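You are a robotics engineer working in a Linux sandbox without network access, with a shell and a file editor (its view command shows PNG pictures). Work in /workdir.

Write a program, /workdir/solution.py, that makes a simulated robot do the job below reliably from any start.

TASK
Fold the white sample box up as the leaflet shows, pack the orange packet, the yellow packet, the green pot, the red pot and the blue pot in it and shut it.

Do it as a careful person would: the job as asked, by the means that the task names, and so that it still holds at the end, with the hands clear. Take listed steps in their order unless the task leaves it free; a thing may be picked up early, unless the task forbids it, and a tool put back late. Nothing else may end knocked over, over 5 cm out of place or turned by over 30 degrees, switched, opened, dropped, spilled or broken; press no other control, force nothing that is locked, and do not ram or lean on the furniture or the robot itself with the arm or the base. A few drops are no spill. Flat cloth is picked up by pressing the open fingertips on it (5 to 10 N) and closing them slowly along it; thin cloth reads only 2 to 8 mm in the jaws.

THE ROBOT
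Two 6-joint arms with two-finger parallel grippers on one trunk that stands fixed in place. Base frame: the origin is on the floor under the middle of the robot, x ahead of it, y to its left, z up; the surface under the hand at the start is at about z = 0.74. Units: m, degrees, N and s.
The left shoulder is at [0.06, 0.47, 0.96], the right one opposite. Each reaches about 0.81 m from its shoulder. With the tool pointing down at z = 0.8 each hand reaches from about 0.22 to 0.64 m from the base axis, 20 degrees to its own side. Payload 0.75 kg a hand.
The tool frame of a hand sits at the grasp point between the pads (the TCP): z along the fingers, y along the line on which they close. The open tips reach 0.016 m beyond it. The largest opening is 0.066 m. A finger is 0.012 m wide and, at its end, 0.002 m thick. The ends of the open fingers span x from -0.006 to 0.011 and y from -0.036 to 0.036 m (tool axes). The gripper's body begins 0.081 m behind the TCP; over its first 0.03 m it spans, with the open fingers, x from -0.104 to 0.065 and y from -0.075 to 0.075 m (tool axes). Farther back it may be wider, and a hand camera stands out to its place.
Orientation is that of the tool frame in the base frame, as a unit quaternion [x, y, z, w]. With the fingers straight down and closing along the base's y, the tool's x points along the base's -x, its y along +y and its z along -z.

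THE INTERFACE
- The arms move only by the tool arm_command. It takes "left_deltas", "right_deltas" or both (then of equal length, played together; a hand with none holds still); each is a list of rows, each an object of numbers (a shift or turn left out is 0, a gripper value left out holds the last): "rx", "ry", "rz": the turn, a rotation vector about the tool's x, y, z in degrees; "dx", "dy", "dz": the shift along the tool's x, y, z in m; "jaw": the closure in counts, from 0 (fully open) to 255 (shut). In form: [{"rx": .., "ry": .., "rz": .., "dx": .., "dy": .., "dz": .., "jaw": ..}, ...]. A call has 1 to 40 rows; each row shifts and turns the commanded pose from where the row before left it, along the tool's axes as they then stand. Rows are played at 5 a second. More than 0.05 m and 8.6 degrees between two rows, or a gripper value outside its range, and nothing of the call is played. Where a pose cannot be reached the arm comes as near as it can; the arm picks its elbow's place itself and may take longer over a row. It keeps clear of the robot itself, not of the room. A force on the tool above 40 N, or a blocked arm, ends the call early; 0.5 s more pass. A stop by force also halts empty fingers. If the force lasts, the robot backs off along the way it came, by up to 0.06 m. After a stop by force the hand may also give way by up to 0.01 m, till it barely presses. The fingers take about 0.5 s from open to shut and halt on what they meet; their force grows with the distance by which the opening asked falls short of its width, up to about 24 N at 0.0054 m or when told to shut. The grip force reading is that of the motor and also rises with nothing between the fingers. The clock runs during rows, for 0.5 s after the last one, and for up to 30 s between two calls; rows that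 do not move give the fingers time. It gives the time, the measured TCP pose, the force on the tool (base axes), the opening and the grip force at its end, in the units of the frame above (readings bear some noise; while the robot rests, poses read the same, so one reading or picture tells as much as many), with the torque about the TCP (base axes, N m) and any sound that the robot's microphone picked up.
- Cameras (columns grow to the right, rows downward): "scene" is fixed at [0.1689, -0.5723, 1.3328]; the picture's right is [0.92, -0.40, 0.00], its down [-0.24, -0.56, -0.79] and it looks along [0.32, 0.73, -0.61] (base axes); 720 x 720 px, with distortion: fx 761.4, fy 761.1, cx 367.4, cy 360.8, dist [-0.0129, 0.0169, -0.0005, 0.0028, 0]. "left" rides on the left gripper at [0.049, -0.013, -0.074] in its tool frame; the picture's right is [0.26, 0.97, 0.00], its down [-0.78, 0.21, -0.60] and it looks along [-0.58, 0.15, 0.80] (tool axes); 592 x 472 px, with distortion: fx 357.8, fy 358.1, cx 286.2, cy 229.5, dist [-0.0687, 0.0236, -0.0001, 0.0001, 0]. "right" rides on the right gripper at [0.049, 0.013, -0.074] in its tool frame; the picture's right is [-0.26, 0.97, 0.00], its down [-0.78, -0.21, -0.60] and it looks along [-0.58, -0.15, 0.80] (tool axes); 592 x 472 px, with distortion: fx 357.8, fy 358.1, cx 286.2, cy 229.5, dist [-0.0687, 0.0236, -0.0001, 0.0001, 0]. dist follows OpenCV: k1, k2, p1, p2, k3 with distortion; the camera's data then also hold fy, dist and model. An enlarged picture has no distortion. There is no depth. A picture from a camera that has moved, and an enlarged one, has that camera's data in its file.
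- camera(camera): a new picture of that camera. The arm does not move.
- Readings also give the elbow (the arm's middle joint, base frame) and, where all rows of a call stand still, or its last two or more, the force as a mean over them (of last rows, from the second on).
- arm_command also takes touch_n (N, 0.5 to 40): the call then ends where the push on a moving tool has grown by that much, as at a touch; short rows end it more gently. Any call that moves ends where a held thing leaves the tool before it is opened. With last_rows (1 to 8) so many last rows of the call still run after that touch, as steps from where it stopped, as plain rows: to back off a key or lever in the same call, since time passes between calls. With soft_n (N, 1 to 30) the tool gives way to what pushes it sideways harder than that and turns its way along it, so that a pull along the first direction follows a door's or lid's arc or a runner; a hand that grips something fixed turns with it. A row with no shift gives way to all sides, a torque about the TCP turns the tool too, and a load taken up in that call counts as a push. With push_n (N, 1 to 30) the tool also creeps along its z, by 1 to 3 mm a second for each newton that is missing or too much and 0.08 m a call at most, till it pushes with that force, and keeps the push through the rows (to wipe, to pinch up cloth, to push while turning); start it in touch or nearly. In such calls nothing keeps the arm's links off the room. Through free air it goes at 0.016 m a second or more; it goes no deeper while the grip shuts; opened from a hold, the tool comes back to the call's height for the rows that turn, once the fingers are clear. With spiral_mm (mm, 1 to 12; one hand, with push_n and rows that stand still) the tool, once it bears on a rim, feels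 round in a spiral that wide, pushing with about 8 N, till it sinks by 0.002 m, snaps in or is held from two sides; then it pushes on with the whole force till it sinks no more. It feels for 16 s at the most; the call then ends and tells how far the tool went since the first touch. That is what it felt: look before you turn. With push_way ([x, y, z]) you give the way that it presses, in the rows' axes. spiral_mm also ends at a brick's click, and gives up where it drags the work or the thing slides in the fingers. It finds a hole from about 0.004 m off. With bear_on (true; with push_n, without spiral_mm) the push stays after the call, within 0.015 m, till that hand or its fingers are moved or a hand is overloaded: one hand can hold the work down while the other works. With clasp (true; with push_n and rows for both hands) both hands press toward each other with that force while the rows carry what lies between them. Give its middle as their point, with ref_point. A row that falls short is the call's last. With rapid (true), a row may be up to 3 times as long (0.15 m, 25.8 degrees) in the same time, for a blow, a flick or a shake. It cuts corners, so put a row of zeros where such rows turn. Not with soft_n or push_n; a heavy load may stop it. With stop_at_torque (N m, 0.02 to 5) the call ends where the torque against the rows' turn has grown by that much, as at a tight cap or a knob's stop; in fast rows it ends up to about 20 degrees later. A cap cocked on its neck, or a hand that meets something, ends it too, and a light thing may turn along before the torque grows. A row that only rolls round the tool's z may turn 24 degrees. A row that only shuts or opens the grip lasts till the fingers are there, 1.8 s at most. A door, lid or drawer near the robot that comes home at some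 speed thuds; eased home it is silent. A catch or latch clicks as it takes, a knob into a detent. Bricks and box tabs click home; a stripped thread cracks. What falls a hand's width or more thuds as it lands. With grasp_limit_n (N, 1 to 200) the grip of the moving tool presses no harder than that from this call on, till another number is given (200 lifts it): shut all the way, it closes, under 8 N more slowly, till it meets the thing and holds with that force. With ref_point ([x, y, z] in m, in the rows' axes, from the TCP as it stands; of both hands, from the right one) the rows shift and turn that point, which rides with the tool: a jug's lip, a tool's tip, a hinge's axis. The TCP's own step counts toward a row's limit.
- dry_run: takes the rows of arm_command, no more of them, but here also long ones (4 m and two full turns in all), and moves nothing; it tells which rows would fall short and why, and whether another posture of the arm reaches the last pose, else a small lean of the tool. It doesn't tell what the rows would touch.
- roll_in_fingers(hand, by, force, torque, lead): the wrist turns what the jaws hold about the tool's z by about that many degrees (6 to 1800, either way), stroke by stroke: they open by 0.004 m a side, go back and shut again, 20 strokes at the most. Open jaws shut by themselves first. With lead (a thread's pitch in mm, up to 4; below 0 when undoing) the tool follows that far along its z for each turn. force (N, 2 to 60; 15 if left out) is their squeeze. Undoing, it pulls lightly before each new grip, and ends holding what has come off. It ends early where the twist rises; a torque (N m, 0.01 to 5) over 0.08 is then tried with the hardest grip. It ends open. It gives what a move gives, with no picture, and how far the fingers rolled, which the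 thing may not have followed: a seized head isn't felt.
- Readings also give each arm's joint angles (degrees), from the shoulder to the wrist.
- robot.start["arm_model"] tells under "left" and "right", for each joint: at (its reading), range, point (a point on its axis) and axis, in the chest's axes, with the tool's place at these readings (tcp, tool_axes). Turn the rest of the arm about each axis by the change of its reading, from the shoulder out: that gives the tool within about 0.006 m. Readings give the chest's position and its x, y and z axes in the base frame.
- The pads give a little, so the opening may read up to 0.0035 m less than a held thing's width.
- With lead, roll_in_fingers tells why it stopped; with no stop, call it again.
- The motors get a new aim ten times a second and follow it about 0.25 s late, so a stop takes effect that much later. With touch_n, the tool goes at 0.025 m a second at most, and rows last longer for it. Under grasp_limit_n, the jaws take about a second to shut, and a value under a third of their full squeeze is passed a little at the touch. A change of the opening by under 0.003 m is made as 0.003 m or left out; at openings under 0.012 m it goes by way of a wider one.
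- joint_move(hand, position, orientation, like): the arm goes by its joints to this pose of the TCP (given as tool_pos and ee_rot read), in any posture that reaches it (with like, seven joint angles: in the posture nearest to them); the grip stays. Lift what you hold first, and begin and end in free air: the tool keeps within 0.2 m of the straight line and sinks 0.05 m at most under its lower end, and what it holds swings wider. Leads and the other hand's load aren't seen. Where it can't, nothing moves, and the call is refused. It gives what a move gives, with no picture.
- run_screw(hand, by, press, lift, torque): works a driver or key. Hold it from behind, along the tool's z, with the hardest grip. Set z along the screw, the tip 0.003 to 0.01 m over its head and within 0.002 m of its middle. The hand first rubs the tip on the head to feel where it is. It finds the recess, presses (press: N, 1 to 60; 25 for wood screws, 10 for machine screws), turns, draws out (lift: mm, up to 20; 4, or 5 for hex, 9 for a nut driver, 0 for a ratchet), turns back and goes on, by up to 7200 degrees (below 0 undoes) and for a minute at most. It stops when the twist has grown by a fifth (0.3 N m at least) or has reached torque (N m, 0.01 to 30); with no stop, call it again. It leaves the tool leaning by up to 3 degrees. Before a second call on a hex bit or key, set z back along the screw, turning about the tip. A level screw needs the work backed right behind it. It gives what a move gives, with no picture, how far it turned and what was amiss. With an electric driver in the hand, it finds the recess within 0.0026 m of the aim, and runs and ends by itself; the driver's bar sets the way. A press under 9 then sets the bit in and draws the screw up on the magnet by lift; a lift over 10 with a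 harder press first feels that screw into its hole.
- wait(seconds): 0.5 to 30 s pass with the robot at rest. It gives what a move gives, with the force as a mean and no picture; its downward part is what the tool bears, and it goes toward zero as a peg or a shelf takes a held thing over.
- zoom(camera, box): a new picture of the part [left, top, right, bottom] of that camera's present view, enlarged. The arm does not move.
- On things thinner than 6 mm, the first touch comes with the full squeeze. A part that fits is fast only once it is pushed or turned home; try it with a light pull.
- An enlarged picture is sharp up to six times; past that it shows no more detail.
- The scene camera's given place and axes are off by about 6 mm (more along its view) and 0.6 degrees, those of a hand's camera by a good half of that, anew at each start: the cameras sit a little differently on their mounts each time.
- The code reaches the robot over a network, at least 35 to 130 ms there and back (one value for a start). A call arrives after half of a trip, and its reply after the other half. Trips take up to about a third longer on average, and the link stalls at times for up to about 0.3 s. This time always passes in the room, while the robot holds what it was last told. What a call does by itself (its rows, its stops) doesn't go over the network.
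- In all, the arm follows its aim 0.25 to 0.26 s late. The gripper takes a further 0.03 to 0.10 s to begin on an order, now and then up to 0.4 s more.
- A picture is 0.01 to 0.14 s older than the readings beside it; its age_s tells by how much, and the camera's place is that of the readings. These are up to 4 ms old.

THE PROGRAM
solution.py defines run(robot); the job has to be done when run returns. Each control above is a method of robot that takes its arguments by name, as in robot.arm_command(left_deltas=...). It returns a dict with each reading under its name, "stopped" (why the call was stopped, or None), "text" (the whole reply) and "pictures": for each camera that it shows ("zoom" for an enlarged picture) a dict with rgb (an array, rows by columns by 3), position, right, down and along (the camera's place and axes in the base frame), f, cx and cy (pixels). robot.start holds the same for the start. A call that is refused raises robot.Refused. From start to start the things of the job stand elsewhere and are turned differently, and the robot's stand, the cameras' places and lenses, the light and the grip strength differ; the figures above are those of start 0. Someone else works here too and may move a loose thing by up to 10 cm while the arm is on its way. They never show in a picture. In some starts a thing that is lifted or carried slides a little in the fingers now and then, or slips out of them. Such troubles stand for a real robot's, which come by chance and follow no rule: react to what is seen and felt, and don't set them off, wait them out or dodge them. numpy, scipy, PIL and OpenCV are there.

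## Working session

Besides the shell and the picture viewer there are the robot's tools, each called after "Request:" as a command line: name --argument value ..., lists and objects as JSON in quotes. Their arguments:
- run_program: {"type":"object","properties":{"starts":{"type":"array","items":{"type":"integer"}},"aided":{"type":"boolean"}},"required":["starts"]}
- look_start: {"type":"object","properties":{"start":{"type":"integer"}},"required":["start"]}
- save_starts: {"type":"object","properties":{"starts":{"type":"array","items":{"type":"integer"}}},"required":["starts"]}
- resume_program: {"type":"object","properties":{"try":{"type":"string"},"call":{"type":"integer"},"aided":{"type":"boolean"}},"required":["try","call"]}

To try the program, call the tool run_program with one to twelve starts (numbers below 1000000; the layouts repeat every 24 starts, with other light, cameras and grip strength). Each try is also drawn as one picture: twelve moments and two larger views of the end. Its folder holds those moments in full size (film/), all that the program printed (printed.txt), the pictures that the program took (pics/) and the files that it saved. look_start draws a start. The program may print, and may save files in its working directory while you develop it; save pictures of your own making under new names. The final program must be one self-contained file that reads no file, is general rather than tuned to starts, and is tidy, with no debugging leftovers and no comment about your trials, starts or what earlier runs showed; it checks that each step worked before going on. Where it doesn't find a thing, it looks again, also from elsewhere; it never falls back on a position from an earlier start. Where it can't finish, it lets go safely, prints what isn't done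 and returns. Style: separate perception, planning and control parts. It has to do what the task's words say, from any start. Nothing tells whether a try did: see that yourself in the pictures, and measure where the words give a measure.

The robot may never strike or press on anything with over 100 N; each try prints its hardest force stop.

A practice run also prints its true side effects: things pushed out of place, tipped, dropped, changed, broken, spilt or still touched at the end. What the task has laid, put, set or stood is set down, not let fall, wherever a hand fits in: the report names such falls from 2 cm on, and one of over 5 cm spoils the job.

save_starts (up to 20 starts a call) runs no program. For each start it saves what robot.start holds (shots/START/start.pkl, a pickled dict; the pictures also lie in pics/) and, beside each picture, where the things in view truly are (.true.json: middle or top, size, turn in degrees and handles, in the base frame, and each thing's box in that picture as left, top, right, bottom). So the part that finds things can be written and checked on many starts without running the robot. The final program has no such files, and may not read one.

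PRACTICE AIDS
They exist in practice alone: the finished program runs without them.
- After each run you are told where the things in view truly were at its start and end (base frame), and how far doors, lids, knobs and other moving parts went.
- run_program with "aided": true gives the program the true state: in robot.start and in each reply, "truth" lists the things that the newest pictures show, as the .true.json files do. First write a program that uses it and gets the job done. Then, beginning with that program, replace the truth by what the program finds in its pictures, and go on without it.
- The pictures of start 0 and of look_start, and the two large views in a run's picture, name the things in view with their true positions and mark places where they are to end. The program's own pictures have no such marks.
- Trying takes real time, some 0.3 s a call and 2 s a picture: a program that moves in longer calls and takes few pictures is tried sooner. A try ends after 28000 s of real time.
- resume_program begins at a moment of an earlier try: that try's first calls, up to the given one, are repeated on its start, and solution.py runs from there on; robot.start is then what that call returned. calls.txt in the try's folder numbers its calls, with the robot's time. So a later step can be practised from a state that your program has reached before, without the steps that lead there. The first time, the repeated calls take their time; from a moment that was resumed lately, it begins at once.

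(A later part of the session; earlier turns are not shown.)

```bash
cd /workdir/p; cat 60_skills.py
```

```text
# ---------------------------------------------------------------------- strokes on the card

class Fold:
    """Strokes that fold a panel up: the inner fingertip stands on its parent, the outer one works its free edge."""

    def __init__(self, arm, straddle, depth, angle):
        self.arm, self.straddle, self.depth, self.angle = arm, straddle, depth, angle
        self.inner = 0.0

    def at(self, roll, width, up=3.0):
        return self.straddle.at(-1, self.inner, up, roll, width)

    def tip(self, finger):
        return apply(inv(self.straddle.crease) @ self.arm.pose, fingertip(finger * self.straddle.outer, self.arm.opening))

    def tell(self, tag):  #dev
        say(self.arm, tag + ' o%.1f' % self.tip(1)[2], self.straddle.crease, -self.straddle.outer)  #dev

    def hover(self, inner, roll, width):
        """Brings the inner fingertip over the parent panel, with the outer one beyond the free edge."""
        self.inner = inner
        self.arm.come_down(self.at(roll, width, 17 + self.depth * sin(self.angle)), width, 45)
        self.arm.move(self.at(roll, width, 11), To(), speed=70)
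        self.arm.settle()

    def stand(self, inner, roll, width, force):
        self.hover(inner, roll, width)
        self.arm.move(self.at(roll, width), To(push=16, rows=3), To(), speed=25)
        self.arm.bear_down(force)

    def let_go(self, roll):
        width = self.arm.width = self.arm.opening
        self.inner = self.tip(-1)[0]
        self.arm.leave(To(self.at(roll - 2, width + 4), width + 4, push=12), To(self.at(roll - 10, OPEN, 5), OPEN, push=0, rows=3),
                       self.at(5, OPEN, 70))

    def prise(self):
        """Lifts a panel that lies flat: the outer fingertip slides in along the table, nips the edge and rises with it."""
        arm, width = self.arm, min(OPEN, self.depth + 24)
        self.hover(self.depth + 5 - width, -6, width)
        for gap, direction, tolerance in ((5, Z, 1.5), (-2.5, self.straddle.crease[:3, 0], 3)):
            arm.move(self.straddle.at(1, self.depth + gap, -0.5, -6, width), To(), speed=15)
            arm.insist(8, direction[None], tolerance, 1)
        self.tell('A')  #dev
        self.inner = self.tip(-1)[0]
        arm.move(To(self.at(-3.5, width), push=16, rows=3), To())
        arm.bear_down(27)
        self.tell('B')  #dev
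        for roll, closure in ((-2.5, 5), (-1, 8), (0.5, 11)):
            self.inner = self.tip(-1)[0]
            arm.move(To(self.at(roll, arm.opening), width - closure, rows=2), To(), grip=12)
            self.tell('nip%d' % roll)  #dev
        self.inner, width = self.tip(-1)[0], arm.opening
        arm.move(To(self.at(3, width), width - 8, push=arm.bearing_down(24), rows=2), *[self.at(roll, width) for roll in (6, 10, 14)], swing=20)
        self.tell('roll14')  #dev
        arm.move(*[To(self.at(roll, arm.opening), push=arm.bearing_down(24)) for roll in (19, 24)], swing=20, grip=9)
        self.tell('roll24')  #dev
        arm.body.wait(3)
        self.let_go(24)

    def roll_up(self):
        """Takes an edge that stands a little off the table, and rolls the hand over it."""
        arm, reach = self.arm, self.depth * cos(self.angle)
        width = min(OPEN, reach + 24)
        self.stand(reach + 5 - width, -1, width, 28)
        arm.move(To(self.at(-1, width - 6), width - 14, rows=4), To(), speed=25, grip=9)
        self.tell('pinch')  #dev
        for rolls, grip in (((5, 10, 15, 20), 9), ((26, 32), 7), ((39, FULL_ROLL), 5)):
            arm.move(*[To(self.at(roll, arm.opening), max(arm.opening - 10, 8), push=arm.bearing_down(23)) for roll in rolls], swing=20, grip=grip)
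        self.tell('roll46')  #dev
        arm.body.wait(4)
        self.let_go(FULL_ROLL)

    def press_over(self, angle):
        """Draws a raised panel over toward the inner finger, to an angle well past upright, so that it keeps its fold."""
        arm, reach = self.arm, self.depth * cos(self.angle)
        inner = max(-28, reach + 5 - OPEN)
        self.stand(inner, 0, min(OPEN, reach + 16 - inner), 25)
        *way, last = [To(self.at(roll, width), width, rows=2) for roll, width in plan_press(self.depth, inner, self.angle, angle)]
        arm.move(*way, To(), swing=20, grip=24)
        self.tell('way')  #dev
        arm.move(To(push=arm.bearing_down(24)), last, pause(0.6))
        arm.body.wait(10)
        self.tell('to%d w%.1f' % (angle, last.width))  #dev
        arm.leave(To(self.at(FULL_ROLL - 8, 34, 3.5), 34, push=8, rows=5), To(self.at(12, 48, 5), 48, push=0, rows=4), self.at(5, 48, 70))


def pinch(arm, goal, way_in, grip=20):
    """Closes the fingers on the card."""
    arm.come_down(way_in, 34, 45)
    arm.move(goal, To(width=0, rows=2), pause(0.6), speed=60, grip=grip)
    if not 1 < arm.opening < 8:
        raise Setback("the fingers missed the card")


def pull(arm, box, distance):
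    """Draws the flat blank toward the robot with the fingertips on its floor."""
    start = box.frame() @ tool_at([0, 0, CARD], pointing_down(-90 * OWN_SIDE[arm.hand]))
    arm.pin(start, OPEN, 17)
    arm.move(pose(-distance * X) @ start, To(), speed=50)
    arm.lift_off()


def haul(arm, start, end, angle):
    """Slides the box over the table by its raised far side."""
    pinch(arm, start.holding(22, angle), start.holding(60, angle))
    arm.move(raised(start.holding(22, angle), 1), raised(end.holding(22, angle), 1), To(), speed=60, swing=12)
    arm.settle()
    arm.leave(To(width=34, rows=3), end.holding(80, angle), grip=FULL_GRIP)


def swing_ear(arm, box, name, top, dwell):
    """Swings an ear in, to an angle well past square, so that it keeps its fold."""
    lean = next((lean for lean in (8, 14) if ear_strain(arm.hand, box, name, lean) < -5), 20)

    def at(angle, behind=1.5, width=None, height=16):
        width = width or np.clip(9 + (130 - angle) / 4, 9, 18)
        return To(ear_pose(arm.hand, box, name, angle, min(angle, top - 12, 134), lean, height, width, behind), width)

    start, wide = box.angles[name] if box.angles[name] > 20 else -8, 11 + 48 * cos(box.angles[PANELS[name].parent])
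    arm.come_down(at(start, wide, 44, 58).pose, 44, 30)
    arm.move(at(start, wide, 44), at(start, 8), To(), speed=80)
    arm.move(*[at(angle) for angle in np.arange(start + 10, top, 14)], at(top), To(), speed=50)
    arm.body.wait(dwell)
    say(arm, 'top', box.frame())  #dev
    arm.leave(*[at(angle) for angle in np.linspace(top, 85, 4)], at(85, 14, 30), at(85, 14, 30, 85), speed=90)


def crease_front(arm, box):
    """Takes the inner wall by its raised edge, and breaks in the creases of the front wall and the wall's top."""
    straddle = Straddle(arm.hand, box.crease("front wall"))

    def under(out, up):
        return straddle.at(1, out, up, -42, 24)

    def holding(*angles, distance=25):
        return straddle.at(0, *on_inner_wall(angles, distance), sum(angles) - 90, 0)

    arm.come_down(under(111, 14), 24)
    arm.move(under(103, 7), under(83, 7), under(73, 12), under(*on_inner_wall((10, 26, 5), 23, 1.5)), To(), speed=40)
    arm.move(To(holding(16, 27, 5), 0, rows=4), pause(0.6), grip=24)
    say(arm, 'pinch', straddle.crease)  #dev
    if arm.opening < 1:
        raise Setback("the fingers missed the inner wall")
    arm.move(*[holding(angle, 28, 6) for angle in (30, 45, 60, 75)], pause(1), swing=25, speed=80)
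    arm.move(holding(62, 40, 9), holding(48, 55, 12), holding(36, 72, 15), holding(26, 90, 16), pause(2), swing=25, speed=60)
    say(arm, 'bend', straddle.crease)  #dev
    arm.leave(holding(40, 50, 3), To(width=30, rows=2), holding(40, 50, 3, distance=80), speed=70, grip=FULL_GRIP)


def roll_in(arm, box):
    """Pushes the front wall up, rolls the inner wall down over the ears and squeezes both together. Tells whether they met."""
    straddle = Straddle(arm.hand, box.crease("front wall"))
    angles = np.array([box.angles[name] for name in FRONT])

    def pushing(out, up):
        return straddle.at(-1, out, up, -45, 51)

    def tell(tag):  #dev
        say(arm, tag, straddle.crease, -straddle.outer)  #dev
    arm.travel(pushing(*on_inner_wall(angles, 75, 30)), 51)
    arm.move(pushing(*on_inner_wall(angles, 33, 18)), To())
    arm.settle()
    arm.move(pushing(*on_inner_wall(angles + [3, 2, 1], 33, 3.5)), pushing(*on_inner_wall((56, 58, 3), 28, 3.5)), pushing(-5, 72), To(), speed=60)
    tell('push')  #dev
    for way in (((-11, 66, 2), (-14, 60, 5), (-15, 55, 7), (-15, 52, 9)), ((-15, 56, 3), (-15, 52, 9), (-15, 55, 4))):
        arm.move(*[To(pushing(out, up), push=push, rows=3) for out, up, push in way], To(), speed=30)
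        tell('press')  #dev
    for inner, outer, push, firmly in (((-25, 55), (4.5, 21), 2, False), ((-32, 55), (1, 21), 2, True), ((-32, 50), (1, 21), 6, False),
                                       ((-32, 42), (1, 21), 7, True), ((-31, 32), (2, 19), 6, False), ((-31, 21), (3, 14), 5, False)):
        arm.move(To(*straddle.spanning(inner, outer), push=arm.push * [1, 1, 0] - push * Z, rows=2), To(), speed=30)
        if firmly:
            arm.insist(12, straddle.crease[:3, :2].T, 1.5)
        tell('%d,%d' % inner)  #dev
    for _ in range(3):
        arm.move(To(straddle.at(1, 3, 10, 0, 33), 33, push=0, rows=3), To(), speed=30)
        arm.insist(14, tolerance=2, tries=3)
        arm.move(*[To(straddle.at(1, 1.5, 10, 0, max(width, 9)), width, rows=3) for width in (24, 18, 12, 0)], pause(0.6), grip=FULL_GRIP)
        tell('squeeze')  #dev
        if arm.opening < 11:
            break
    doubled = 5 < arm.opening < 11
    arm.leave(To(width=30, push=0, rows=3), pause(0.4), straddle.at(0, -3.5, 75, 0, 0))
    return doubled


def press_tabs_home(arm, box, out):
    """Presses on the wall's top, over each tab in turn."""
    for u in (50, -50):
        goal = box.frame() @ tool_at([u, PANELS["front wall"].hinge[1] + out, 51], pointing_down(0), np.array([1, 0, 16]))
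        arm.come_down(raised(goal, 12), 0, 18)
        arm.move(raised(goal, 3), To(goal, push=12, rows=4), To(), speed=30)
        for reading in (26, 33):
            arm.bear_down(reading)
            say(arm, 'down', box.frame())  #dev
        arm.lift_off(30)


def crease_back(arm, box):
    """Lifts the lid by its flap, so that the back wall takes a fold and the lid stays a little off the table."""
    start, flap = box.angles["back wall"], box.angles["flap"]

    def holding(angle, opened=None, radius=24):
        opened = min(0.7 * (angle - start), 42) if opened is None else opened
        return Straddle(arm.hand, box.changed({"back wall": angle}).crease("flap"), -50, 24).holding(radius, flap - opened)

    top = max(angle for angle in range(50, 76, 5) if angle == 50 or strain(arm.hand, holding(angle)) < 5)
    pinch(arm, holding(start), holding(start, radius=50))
    arm.move(*[holding(angle) for angle in np.linspace(start + 10, top, 7)], pause(1), speed=80)
    say(arm, 'lift%d' % top, box.frame())  #dev
    arm.leave(holding(50, 15), holding(28, 0), To(width=30, rows=2), holding(28, 0, 80), speed=80, grip=FULL_GRIP)


def bring_lid_over(arm, box):
    """Gets the fingers under the lid, pushes the back wall up and the lid over, till the wings are in the box."""
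    back, lid = box.angles["back wall"], box.angles["lid"]
    if back < 40:
        way = [from_behind(box, apply(box.frame(), [0, v, z]), 55) for v, z in ((-317, 200), (-317, 70), (-287, 40), (-247, 28))]
    else:
        way = [on_lid(box, back, lid, 120, outside=outside) for outside in (50, 15)]
        way.insert(0, within_reach(arm.hand, raised(way[0], 50)))
    arm.travel(way[0], 50)
    arm.move(*way[1:], To())
    arm.move(*[on_lid(box, angle, max(lid, (angle - 25) / 5.5), 120) for angle in (25, 45, 60, 75, 89) if angle > back], To(), speed=80)
    say(arm, 'up', box.frame())  #dev
    arm.move(*[on_lid(box, 90, *stage) for stage in ((24, 110, 55), (39, 92, 50), (50, 76, 46)) if stage[0] > lid + back - 90], To(), speed=50)
    say(arm, 'ajar', box.frame())  #dev


def tuck_flap(body, box):
    """The left hand leaves the front wall and guides the flap in behind it, while the right one brings the lid down."""
    left, right = body["left"], body["right"]

    def guiding(v, z):
        return from_front(box, v, z, 36, -6)

    left.move(To(push=0, rows=2), from_front(box, 83, 56, 42, 8), from_front(box, 112, 66, 42, 8), To(), speed=60)
    body.move(left=[guiding(105, 80), To()], right=[on_lid(box, 90, 58, 68, 42), on_lid(box, 90, 65, 62, 40), To()], speed=40)
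    left.settle()
    right.insist(10)
    glance(left, '65', box)  #dev
    left.move(guiding(64, 80), To(), speed=30)
    left.insist(8)
    glance(left, 'push', box)  #dev
    for angle, v, z in ((73, 65, 69), (81, 66, 65)):
        body.move(left=[guiding(v, z), To()], right=[on_lid(box, 90, angle, 60, 40), To()], speed=20)
        right.insist(14)
        glance(left, str(angle), box)  #dev
    left.leave(To(guiding(100, 75), push=0), guiding(130, 130), speed=60)
    right.move(To(on_lid(box, 90, 90, 60, 40), push=14, rows=6), To(), speed=20)
    say(right, 'home', box.frame())  #dev
    right.leave(To(push=0, rows=2), on_lid(box, 90, 90, 60, 40, 70), speed=60)


# ------------------------------------------------------------------------ carrying the goods

GOODS_GRIP = 7


def take(arm, carry):
    goal = carry.pose_at(carry.item)
    arm.move(raised(goal, 24), To())
    arm.settle()
    arm.move(goal, To(), speed=50)
    arm.settle(2.5, 2)
    if arm.miss()[2] < -5:
        raise Setback("the fingers came down on something")
    arm.move(To(width=carry.width - 14, rows=4), pause(1), grip=GOODS_GRIP)
    say(arm, 'take %d' % carry.width, carry.item.frame)  #dev
    if not carry.width - 6 < arm.opening < carry.width + 4 + carry.skew / 2:
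        raise Setback(f"the fingers missed the {carry.item.name}")


def deliver(arm, carry, height):
    """Carries the item at that height above the table, sets it down and draws the fingers out."""
    goal, held = carry.pose_at(carry.goal), arm.opening

    def check():
        if arm.opening < min(held, carry.width) - 4:
            raise Setback(f"the {carry.item.name} slipped")

    arm.move(within_reach(arm.hand, raised(arm.goal, height)), speed=100, carrying=True)
    check()
    arm.travel(within_reach(arm.hand, raised(goal, height)), None)
    arm.settle(2.5, carrying=True)
    check()
    arm.move(raised(goal, 7), To(), speed=70, carrying=True)
    arm.settle(carrying=True)
    arm.move(raised(goal, -1.5), To(), speed=25, carrying=True)
    say(arm, 'set', carry.goal.frame)  #dev
    check()
    arm.leave(To(width=min(arm.opening + 8, OPEN), rows=2), pause(0.4), raised(goal, 30), within_reach(arm.hand, raised(goal, 70)), speed=80)
```

```bash
cd /workdir/p; cat 70_job.py 90_dev.py
```

```text
# =====================================================================================
# The job
# =====================================================================================

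class Job:
    """The steps of the leaflet. Each looks first, does what is still lacking, and looks again."""

    def __init__(self, robot):
        self.body = Body(robot)
        self.box, self.place = None, None
        self.unsure = {}  # creases that were worked on since the last look, each with the span it may lie in
        self.items = {}
        self.clicks_before = 0  # the count of clicks heard before the tabs were brought to their slots

    def steps(self):
        return [("find the blank", self.survey), ("fold up the far side", self.fold_far_side),
                ("make room", self.make_room), ("fold up the near side", self.fold_near_side),
                ("fold in the back ears", self.fold_back_ears), ("fold in the front ears", self.fold_front_ears),
                ("fold and lock the front wall", self.lock_front), ("fold up the wings and the flap", self.fold_lid_edges),
                ("pack the packets and the pots", self.pack), ("shut the lid", self.shut)]

    # ---------------------------------------------------------------------------- looking

    def park(self, *hands):
        for hand in hands:
            if np.linalg.norm(self.body[hand].goal - PARK[hand]) > 1:
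                self.body[hand].travel(PARK[hand])

    def survey(self):
        """Finds the flat blank, and calibrates both arms on it."""
        sightings, box = [], Box((360, 60, 0))
        self.park("right", "left")
        for hand in HANDS:
            arm, side = self.body[hand], OWN_SIDE[hand]
            for x, y, height in ((370, 250, 340), (330, 120, 340), (420, 330, 300)):
                view = arm.view_from(viewpoint(hand, (x, y * side, TABLE + height), (370, (y - 220) * side, TABLE)))
                found = best_place([view], best_place([view], Box((360, 60, 0)), 240, 90, 12), 24, 8, 4)
                if Sighting(hand, arm.joints, arm.mount, view, found).fit.shows_box():
                    break
            else:
                raise Setback("the blank is not to be seen")
            box = box if sightings else found
            for goal in survey_poses(hand, box):
                view = arm.view_from(goal)
                sighting = Sighting(hand, arm.joints, arm.mount, view, best_place([view], box, 48, 8, 6))
                print('   sighting', hand, sighting.fit.good.sum(), '%.2f' % sighting.fit.share(sighting.fit.on_table))  #dev
                if sighting.fit.shows_box() and sighting.fit.share(sighting.fit.on_table) > 0.75:
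                    sightings.append(sighting)
            self.park(hand)
        errors, place, misfit = calibrate(sightings, box.place)
        print('misfit %.2f' % misfit, place, *errors.values(), sep='\n   ')  #dev
        if misfit > 2.5 or any(sum(s.hand == hand for s in sightings) < 5 for hand in HANDS):
            raise Setback("the views of the blank disagree")
        for hand in HANDS:
            self.body[hand].errors = errors[hand]
        self.box = Box(place)
        self.place = work_place(self.box) + NEAR_SIDE_ROOM
        gauge(self)  #dev

    def look(self, hand, eye, target):
        """Brings the estimate of the box up to date, with further views from elsewhere if need be."""
        views = []
        for swing, height in ((0, 250), (45, 260), (-45, 300)):
            aim = apply(self.box.frame(), [target + turn(Z, swing) @ np.subtract(eye, target) * [1, 1, 0] + height * Z, target])
            views.append(self.body[hand].view_from(viewpoint(hand, *aim)))
            fit, doubtful = track(views, self.box, self.unsure)
            if not fit.shows_box():
                views = views[-1:]
                fit, doubtful = track(views, self.box, self.unsure, 130, 30, 8)
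            seen(self, hand, views, fit, doubtful)  #dev
            if fit.shows_box():
                self.box = self.box.changed(place=fit.box.place)
                if not doubtful:
                    self.box, self.unsure = fit.box, {}
                    return
        raise Setback("the box is not clearly seen")

    def note_items(self, view):
        found = {name: find_item(view, name, self.box) for name in HUES}
        found = {name: item for name, item in found.items() if item and np.linalg.norm(item.point - view.pose[:3, 3]) < 450}
        self.items |= found
        seen_items(self, found, view)  #dev
        return found

    def search(self, names):
        """Looks over the table till all these items are found."""
        missing = set(names) - set(self.items)
        for x, y in ((540, 230), (540, 80), (540, -70), (540, -220), (400, 200), (400, 50), (400, -100), (400, -250),
                     (640, 150), (640, -150), (500, 350), (280, 150), (280, -150)):
            if missing:
                hand = "left" if y > 0 else "right"
                self.park(OTHER[hand])
                eye = np.array([x, y, TABLE + 270]) + 130 * unit((SHOULDER[hand] - [x, y, 0]) * [1, 1, 0])
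                missing -= set(self.note_items(self.body[hand].view_from(viewpoint(hand, eye, (x, y, TABLE)))))
        if missing:
            raise Setback("not to be seen: " + ", ".join(missing))

    def others(self, name):
        return [item for item in self.items.values() if item.name != name]

    # ---------------------------------------------------------------------------- folding

    def fold_up(self, name, want, hands):
        """Works on a crease till its panel stays up at about the wanted angle."""
        overfold = want / 0.65 + 11
        for _ in range(8):
            hand = plan_fold(self.box, name, hands, self.items.values())[0].hand
            self.park(OTHER[hand])
            self.look(hand, *crease_watch(hand, name))
            angle = self.box.angles[name]
            if angle > want - 5:
                return
            if name != "far side" and self.bring_to_place(8 if angle < 7 else 16, 6):
                continue
            fold = Fold(self.body[hand], plan_fold(self.box, name, [hand], self.items.values())[0], PANELS[name].depth, max(angle, 0))
            print(name, hand, 'along %d lean %d' % (fold.straddle.along, fold.straddle.lean))  #dev
            if angle < 7:
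                self.unsure[name] = (-5, 30)
                fold.prise()
            elif angle < 30:
                self.unsure[name] = (angle - 15, 75)
                fold.roll_up()
            else:
                self.unsure[name] = (angle - 15, 110)
                overfold += (want - angle) * (angle > 60)
                fold.press_over(min(overfold, 160))
        raise Setback(f"the {name} does not stay up")

    def fold_far_side(self):
        self.search(HUES)
        distance = plan_pull(self.box, self.items.values()) if self.box.angles["far side"] < 7 else 0
        if distance:
            self.park("right")
            pull(self.body["left"], self.box, distance)
            self.box = self.box.changed(place=self.box.place - [distance, 0, 0])
        self.fold_up("far side", 82, HANDS)

    def make_room(self):
        """Moves items off the work place, and slides the box there."""
        for _ in range(12):
            item = max(self.items.values(), key=lambda item: item.point[0] if overlap(item, self.place) > 0 else 0)
            if overlap(item, self.place) <= 0:
                self.bring_to_place(6, 2.5)
                return
            spot = spot_aside(item, self.place, self.others(item.name))
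            self.carry(plan_shifting(item, self.box, self.others(item.name), lambda hand: spot), 10)
        raise Setback("the work place does not get clear")

    def bring_to_place(self, tolerance, askew, place=None):
        """Slides the box to a place, by default the work place, unless it is near enough. Tells whether it was moved."""
        place = self.place if place is None else place
        for hauls in range(4):
            if np.linalg.norm(self.box.place[:2] - place[:2]) < tolerance and abs(self.box.place[2] - place[2]) < askew:
                return hauls > 0
            start, end = plan_haul(self.box, place)
            print('haul', start.hand, start.along, start.lean, self.box.place, place)  #dev
            self.park(OTHER[start.hand])
            self.look(start.hand, *crease_watch(start.hand, "far side"))
            start, end = plan_haul(self.box, place)
            self.park(OTHER[start.hand])
            self.unsure["far side"] = (55, 110)
            haul(self.body[start.hand], start, end, self.box.angles["far side"])
            self.box = self.box.changed(place=place)
            self.look(start.hand, *crease_watch(start.hand, "far side"))
        raise Setback("the box does not come to the work place")

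    def fold_near_side(self):
        self.fold_up("near side", 82, ["left"])
        if self.box.angles["far side"] < 76:
            self.fold_up("far side", 82, HANDS)
        self.place[0] = WORK_X

    def fold_ear(self, hand, name, want, top, dwell, pin):
        """One hand swings an ear in, while the other holds the box down."""
        arm, holder = self.body[hand], self.body[OTHER[hand]]
        watch = (0, 190 * OWN_SIDE[hand], 0), (0, 90 * OWN_SIDE[hand], 20)
        for stroke in range(5):
            if self.box.angles[name] >= want and name not in self.unsure:
                return holder.lift_off() if holder.push.any() else None
            if not holder.push.any():
                self.bring_to_place(12, 5, ear_place(hand, self.box, name, self.place))
                self.park(holder.hand)
                self.look(hand, *watch)
                if self.box.angles[name] >= want:
                    return
                holder.pin(self.box.frame() @ pin, OPEN)
                say(holder, 'pin', self.box.frame())  #dev
            angle = self.box.angles[name]
            self.unsure[name] = (angle - 20, 120)
            swing_ear(arm, self.box, name, top + 4 * stroke, dwell)
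            self.look(hand, *watch)
        raise Setback(f"the {name} does not stay in")

    def fold_back_ears(self):
        v = 110 if self.box.angles["front wall"] < 10 else 25
        for name in ("near back ear", "far back ear"):
            self.fold_ear("right", name, 85, 153, 25, tool_at([0, v, CARD], pointing_down(90, 20, -90)))

    def fold_front_ears(self):
        for name in ("far front ear", "near front ear"):
            self.fold_ear("left", name, 58, 122, 3, tool_at([0, -135, CARD], pointing_down(-90, 20, 90)))

    def lock_front(self):
        """Raises the front wall, rolls the inner wall down and presses its tabs home."""
        arm, holder = self.body["left"], self.body["right"]
        self.park("right")
        for attempt in range(12):
            self.look("left", (-140, 70, 0), (-20, 100, 20))
            angles = [self.box.angles[name] for name in FRONT]
            if angles[0] > 84 and sum(angles) > 255:
                if self.body.clicks >= self.clicks_before + 2 or attempt > 8:
                    break
                self.unsure["front wall"] = (50, 95)
                press_tabs_home(arm, self.box, (-8, -10, -6)[attempt % 3])
                continue
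            if angles[0] < 25 and not holder.push.any() and self.bring_to_place(10, 6):
                continue
            edge = on_inner_wall(angles, PANELS["inner wall"].depth)
            if angles[0] < 20 and edge[1] < 15:
                fold = Fold(arm, Straddle("left", self.box.crease("wall top")), PANELS["wall top"].depth, 8 * (edge[1] > 3.5))
                self.unsure |= {"wall top": (-2.5, 50)}
                fold.roll_up() if fold.angle else fold.prise()
                continue
            if not holder.push.any():
                holder.pin(self.box.frame() @ tool_at([0, -45, CARD], pointing_down(0, 40, 90)), 0)
                say(holder, 'pin', self.box.frame())  #dev
            if angles[0] < 25:
                self.unsure |= {"front wall": (0, 60), "wall top": (10, 70)}
                crease_front(arm, self.box)
                continue
            self.unsure |= {"front wall": (35, 95), "wall top": (45, 90), "inner wall": (0, 105)}
            self.box = self.box.changed({name: 86 for name in CREASES if "side" in name or "front ear" in name})
            self.clicks_before = self.body.clicks
            if roll_in(arm, self.box):
                self.box = self.box.changed({name: 89 for name in CREASES if name in FRONT or "side" in name or "front ear" in name})
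                self.unsure = {"front wall": (50, 95)}
        else:
            raise Setback("the front wall does not lock")
        if holder.push.any():
            holder.lift_off()

    def fold_lid_edges(self):
        for name, want in (("near wing", 92), ("far wing", 92), ("flap", 84)):
            self.fold_up(name, want, ["right"])
        self.unsure |= dict.fromkeys(("far back ear", "near back ear"), (60, 115))
        self.fold_back_ears()

    # ---------------------------------------------------------------------------- packing

    def carry(self, carry, height):
        """Takes an item, after a last look at it from close by, and sets it down where planned."""
        if carry is None:
            raise Setback("an item is out of reach")
        arm, item = self.body[carry.hand], carry.item
        print('carry', item.name, carry.hand, 'offset %d lean %d cost %.0f' % (carry.offset, carry.lean, carry.cost), item.point, '->', apply(inv(self.box.frame()), carry.goal.point), '%.0f' % wrap(carry.goal.yaw + carry.offset))  #dev
        self.park(OTHER[carry.hand])
        del self.items[item.name]
        found = self.note_items(arm.view_from(look_pose(carry.hand, carry.pose_at(item)))).get(item.name)
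        if found is None:
            return self.search([item.name])
        turned = 0 if item.round else (found.yaw - item.yaw + 90) % 180 - 90
        if np.linalg.norm(found.point - item.point) > 10 or abs(turned) > 10:
            return
        carry.item = Item(item.name, found.point, item.yaw + turned)
        del self.items[item.name]
        take(arm, carry)
        deliver(arm, carry, height)
        self.items[item.name] = carry.goal

    def look_inside(self):
        """Sees where the items in the box lie; those that are not seen there count as not found."""
        missing = {name for name, item in self.items.items() if packed(self.box, item, -15)}
        for eye in ((0, 70, 0), (-70, 20, 0), (50, 60, 0)):
            self.park("right")
            self.look("left", eye, (0, 0, 0))
            missing -= set(self.note_items(self.body["left"].view()))
            if not missing:
                return
        self.items = {name: item for name, item in self.items.items() if name not in missing}

    def pack(self):
        self.items = {}
        for _ in range(16):
            self.search(HUES)
            self.look_inside()
            loose = [item for item in self.items.values() if not packed(self.box, item, -2)]
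            if loose:
                item = min(loose, key=lambda item: item.point[1])
                others = self.others(item.name)
                self.carry(plan_packing(item, self.box, others)
                           or plan_shifting(item, self.box, others, lambda hand: staging_point(self.box, hand)), 66)
            elif len(self.items) == len(HUES):
                return
        raise Setback("the items do not all get into the box")

    # --------------------------------------------------------------------------- shutting

    def shut(self):
        left, right = self.body["left"], self.body["right"]
        watch = (-110, -140, 0), (0, -150, 20)
        for _ in range(6):
            self.park("left")
            self.look("right", *(watch if self.box.angles["back wall"] < 45 else ((-110, -60, 0), (0, -30, 40))))
            back, lid = (self.box.angles[name] for name in BACK)
            if back > 84 and back + lid > 175:
                return self.park("right")
            left.pin(from_front(self.box, 77, 51, 42, 8), 40, 24)
            say(left, 'pin', self.box.frame())  #dev
            if back < 12:
                self.unsure |= {"back wall": (0, 45), "flap": (50, 105)}
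                crease_back(right, self.box)
                left.lift_off()
                continue
            self.unsure |= {"back wall": (20, 95), "lid": (0, 95)}
            bring_lid_over(right, self.box)
            tuck_flap(self.body, self.box)
            self.box = self.box.changed({"back wall": 90, "lid": 90, "flap": 88})
        raise Setback("the lid does not stay shut")

    # ------------------------------------------------------------------------- recovering

    def let_go(self):
        """Opens the fingers a little and lifts both hands clear."""
        for arm in self.body.arms.values():
            for _ in range(3):
                try:
                    height = max(0, TABLE + 150 - arm.goal[2, 3])
                    arm.leave(To(width=min(arm.opening + 12, OPEN), push=0, rows=3), within_reach(arm.hand, raised(arm.goal, height)),
                              speed=80, grip=FULL_GRIP)
                    break
                except Setback:
                    continue

    def attempt(self, step, tries=5):
        """Takes a step up again after a setback. Returns what kept it from being done, if anything."""
        for _ in range(tries):
            try:
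                step()
                return None
            except Setback as setback:
                trouble = str(setback)
                print('SETBACK', self.body.calls, trouble[:200])  #dev
                dev_setback()  #dev
                self.let_go()
        return trouble


def run(robot):
    job = Job(robot)
    steps = job.steps()
    steps = dev_begin(job, steps)  #dev
    for number, (name, step) in enumerate(steps):
        trouble = job.attempt(step)
        if trouble:
            print(f"Stopped, because {trouble}. Not done: " + "; ".join(name for name, _ in steps[number:]))
            return
        dev_step(job, step)  #dev
    print("The box is folded, packed and shut.")

import pickle, json, os, sys, time, glob
np.set_printoptions(suppress=True,linewidth=200,precision=2)
TN={'left side':'far side','right side':'near side','left front ear':'far front ear','right front ear':'near front ear','left back ear':'far back ear','right back ear':'near back ear','lid flap':'flap','left lid wing':'far wing','right lid wing':'near wing'}
SHORT={'far side':'SF','near side':'SN','far front ear':'EFF','near front ear':'ENF','far back ear':'EFB','near back ear':'ENB','front wall':'FW','wall top':'WT','inner wall':'IW','back wall':'BW','lid':'LID','flap':'FL','far wing':'WF','near wing':'WN'}
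DEV=dict(n=0,gauge=np.eye(4),resume=None,stop=None,t0=time.time())
def debug_reply(b,name):
    extra=[l for l in b.reply['text'].split('\n') if not l.startswith(('t:','left_','right_','chest','stops so')) and 'joints allow' not in l]
    if extra and name=='arm_command' and not (len(extra)==1 and 'left the tool' in extra[0]): print('   TEXT',b.calls,[e[:200] for e in extra])
def true_parts(reply):
    return {TN.get(t['name'][17:],t['name'][17:]) or 'floor':t for t in reply.get('truth') or [] if t['name'].startswith('white sample box') and 'inside' not in t['name']}
def true_box(reply,prior):
    P=true_parts(reply); box=prior.changed({k:t['now'] for k,t in P.items() if 'now' in t})
    if 'floor' not in P: return box
    f=P['floor']; p0=np.array([f['centre'][0]*1000,f['centre'][1]*1000,wrap(f['yaw']-180)])
    PV={'lid':(0,-129.5),'flap':(0,-282.5),'front wall':(0,81.5),'back wall':(0,-81.5),'wall top':(0,129.6),'inner wall':(0,136.4),'far side':(101.5,0),'near side':(-101.5,0)}
    def res(p):
        b=box.changed(place=p); out=[p-p0]
        for k,uv in PV.items():
            if k in P: out.append(apply(b.frame(k),[*uv,1.5])[:2]-np.array(P[k]['pivot'][:2])*1000)
        return np.concatenate(out)
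    return box.changed(place=least_squares(res,p0).x)
def angles_text(reply):
    P=true_parts(reply); f=P.get('floor')
    return ' '.join('%s=%.0f'%(SHORT[k],t['now']) for k,t in P.items() if 'now' in t and abs(t['now'])>1.5)+(' @%.0f,%.0f,%.0f,%.0f'%(f['centre'][0]*1000,f['centre'][1]*1000,f['centre'][2]*1000-740,wrap(f['yaw']-180))+(' tilt%d'%f['tilt'] if f['tilt'] else '') if f else '')
def say(a,tag,F,side=0):
    R=F[:3,:3].T
    print('  . %-8s'%tag,a.hand[0],'tip',apply(inv(F)@a.pose,fingertip(side,a.opening)).round(1),'miss',(R@a.miss()).round(0),'F',(R@a.force).round(0),'w%.1f g%.0f'%(a.opening,a.grip),angles_text(a.body.reply))
def keep(view,tag,**k):
    DEV['n']+=1; name='%03d_%s'%(DEV['n'],tag); cv2.imwrite('s'+name+'.jpg',view.shot['rgb'][:,:,::-1])
    shot={k:v for k,v in view.shot.items()}; shot['rgb']=cv2.imencode('.png',shot['rgb'])[1]
    pickle.dump(dict(shot=shot,pose=view.pose,gauge=DEV['gauge'],**k),open('v'+name+'.pkl','wb')); return name
def glance(a,tag,box):
    keep(a.view(),'g'+tag,truth=a.body.reply.get('truth'),box=(box.place,box.angles))
    for h in HANDS: say(a.body[h],tag,box.frame())
def gauge(job):
    if 'floor' in true_parts(job.body.robot.start):
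        t=true_box(job.body.robot.start,job.box); DEV['gauge']=job.box.frame()@inv(t.frame()); print('gauge',job.box.place-t.place)
def seen(job,hand,views,fit,doubtful):
    r=job.body.reply; P=true_parts(r); t=true_box(r,fit.box); G=DEV['gauge']@t.frame(); tp=np.r_[G[:2,3],bearing(G[:,0])]
    name=keep(views[-1],'look',truth=r.get('truth'),box=(job.box.place,job.box.angles),unsure=dict(job.unsure),nviews=len(views))
    print('LOOK',name[:3],hand[0],'c%d'%job.body.calls,fit.good.sum(),'%.2f'%fit.share(fit.on_table),'' if fit.shows_box() else 'LOST',fit.box.place.round(0),'err',(fit.box.place-tp).round(1) if 'floor' in P else '',
          ' '.join('%s%s=%.0f(%s)'%('*?'[k in doubtful] if k in job.unsure else '',SHORT[k],fit.box.angles[k],'%.0f'%t.angles[k] if k in P else '-') for k in CREASES if k in job.unsure or abs(fit.box.angles[k]-t.angles[k])>4))
def seen_items(job,found,view):
    T={t['name']:t for t in job.body.reply.get('truth') or []}; out=[]
    name=keep(view,'items',truth=job.body.reply.get('truth'),box=(job.box.place,job.box.angles))
    for n,it in found.items():
        out.append('%s %s'%(n[0],it.point[:2].round(0))+(' err %s%s'%((it.point-apply(DEV['gauge'],1000*np.array(T[n]['centre'])))[:2].round(1),'' if it.round else ' %.0f'%(wrap(2*(it.yaw-T[n]['yaw']))/2)) if n in T else ''))
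    print('  items',name[:3],' | '.join(out))
def dev_setback():
    DEV['setbacks']=DEV.get('setbacks',0)+1
    if DEV['setbacks']>DEV.get('most',2): raise RuntimeError('enough')
def dev_begin(job,steps):
    if DEV['resume']:
        run,name=DEV['resume']; st=pickle.load(open(glob.glob('/workdir/runs/%s*/%s.pkl'%(run,name))[0],'rb'))
        for h in HANDS: job.body[h].__dict__.update(st['arms'][h])
        job.body.calls=st['calls']; job.body.clicks=st['clicks']; job.clicks_before=job.body.clicks; job.box=Box(*st['box']); job.place=st['place']; job.place[1]=max(job.place[1],15); job.unsure=st['unsure']; DEV['gauge']=st['gauge']
        job.items={n:Item(n,*k) for n,k in st['items'].items()}
        steps=steps[[s.__name__ for _,s in steps].index(name)+1:]
    if DEV['stop']: steps=steps[:[s.__name__ for _,s in steps].index(DEV['stop'])+1]
    return steps
def dev_step(job,step):
    b=job.body
    pickle.dump(dict(arms={h:{k:v for k,v in b[h].__dict__.items() if k!='body'} for h in HANDS},calls=b.calls,clicks=b.clicks,box=(job.box.place,job.box.angles),place=job.place,unsure=job.unsure,gauge=DEV['gauge'],items={n:(i.point,i.yaw) for n,i in job.items.items()}),open(step.__name__+'.pkl','wb'))
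    print('== DONE',step.__name__,'call',b.calls,'t %.0f real %.0f'%(b.reply.get('t',0),time.time()-DEV['t0']))
```

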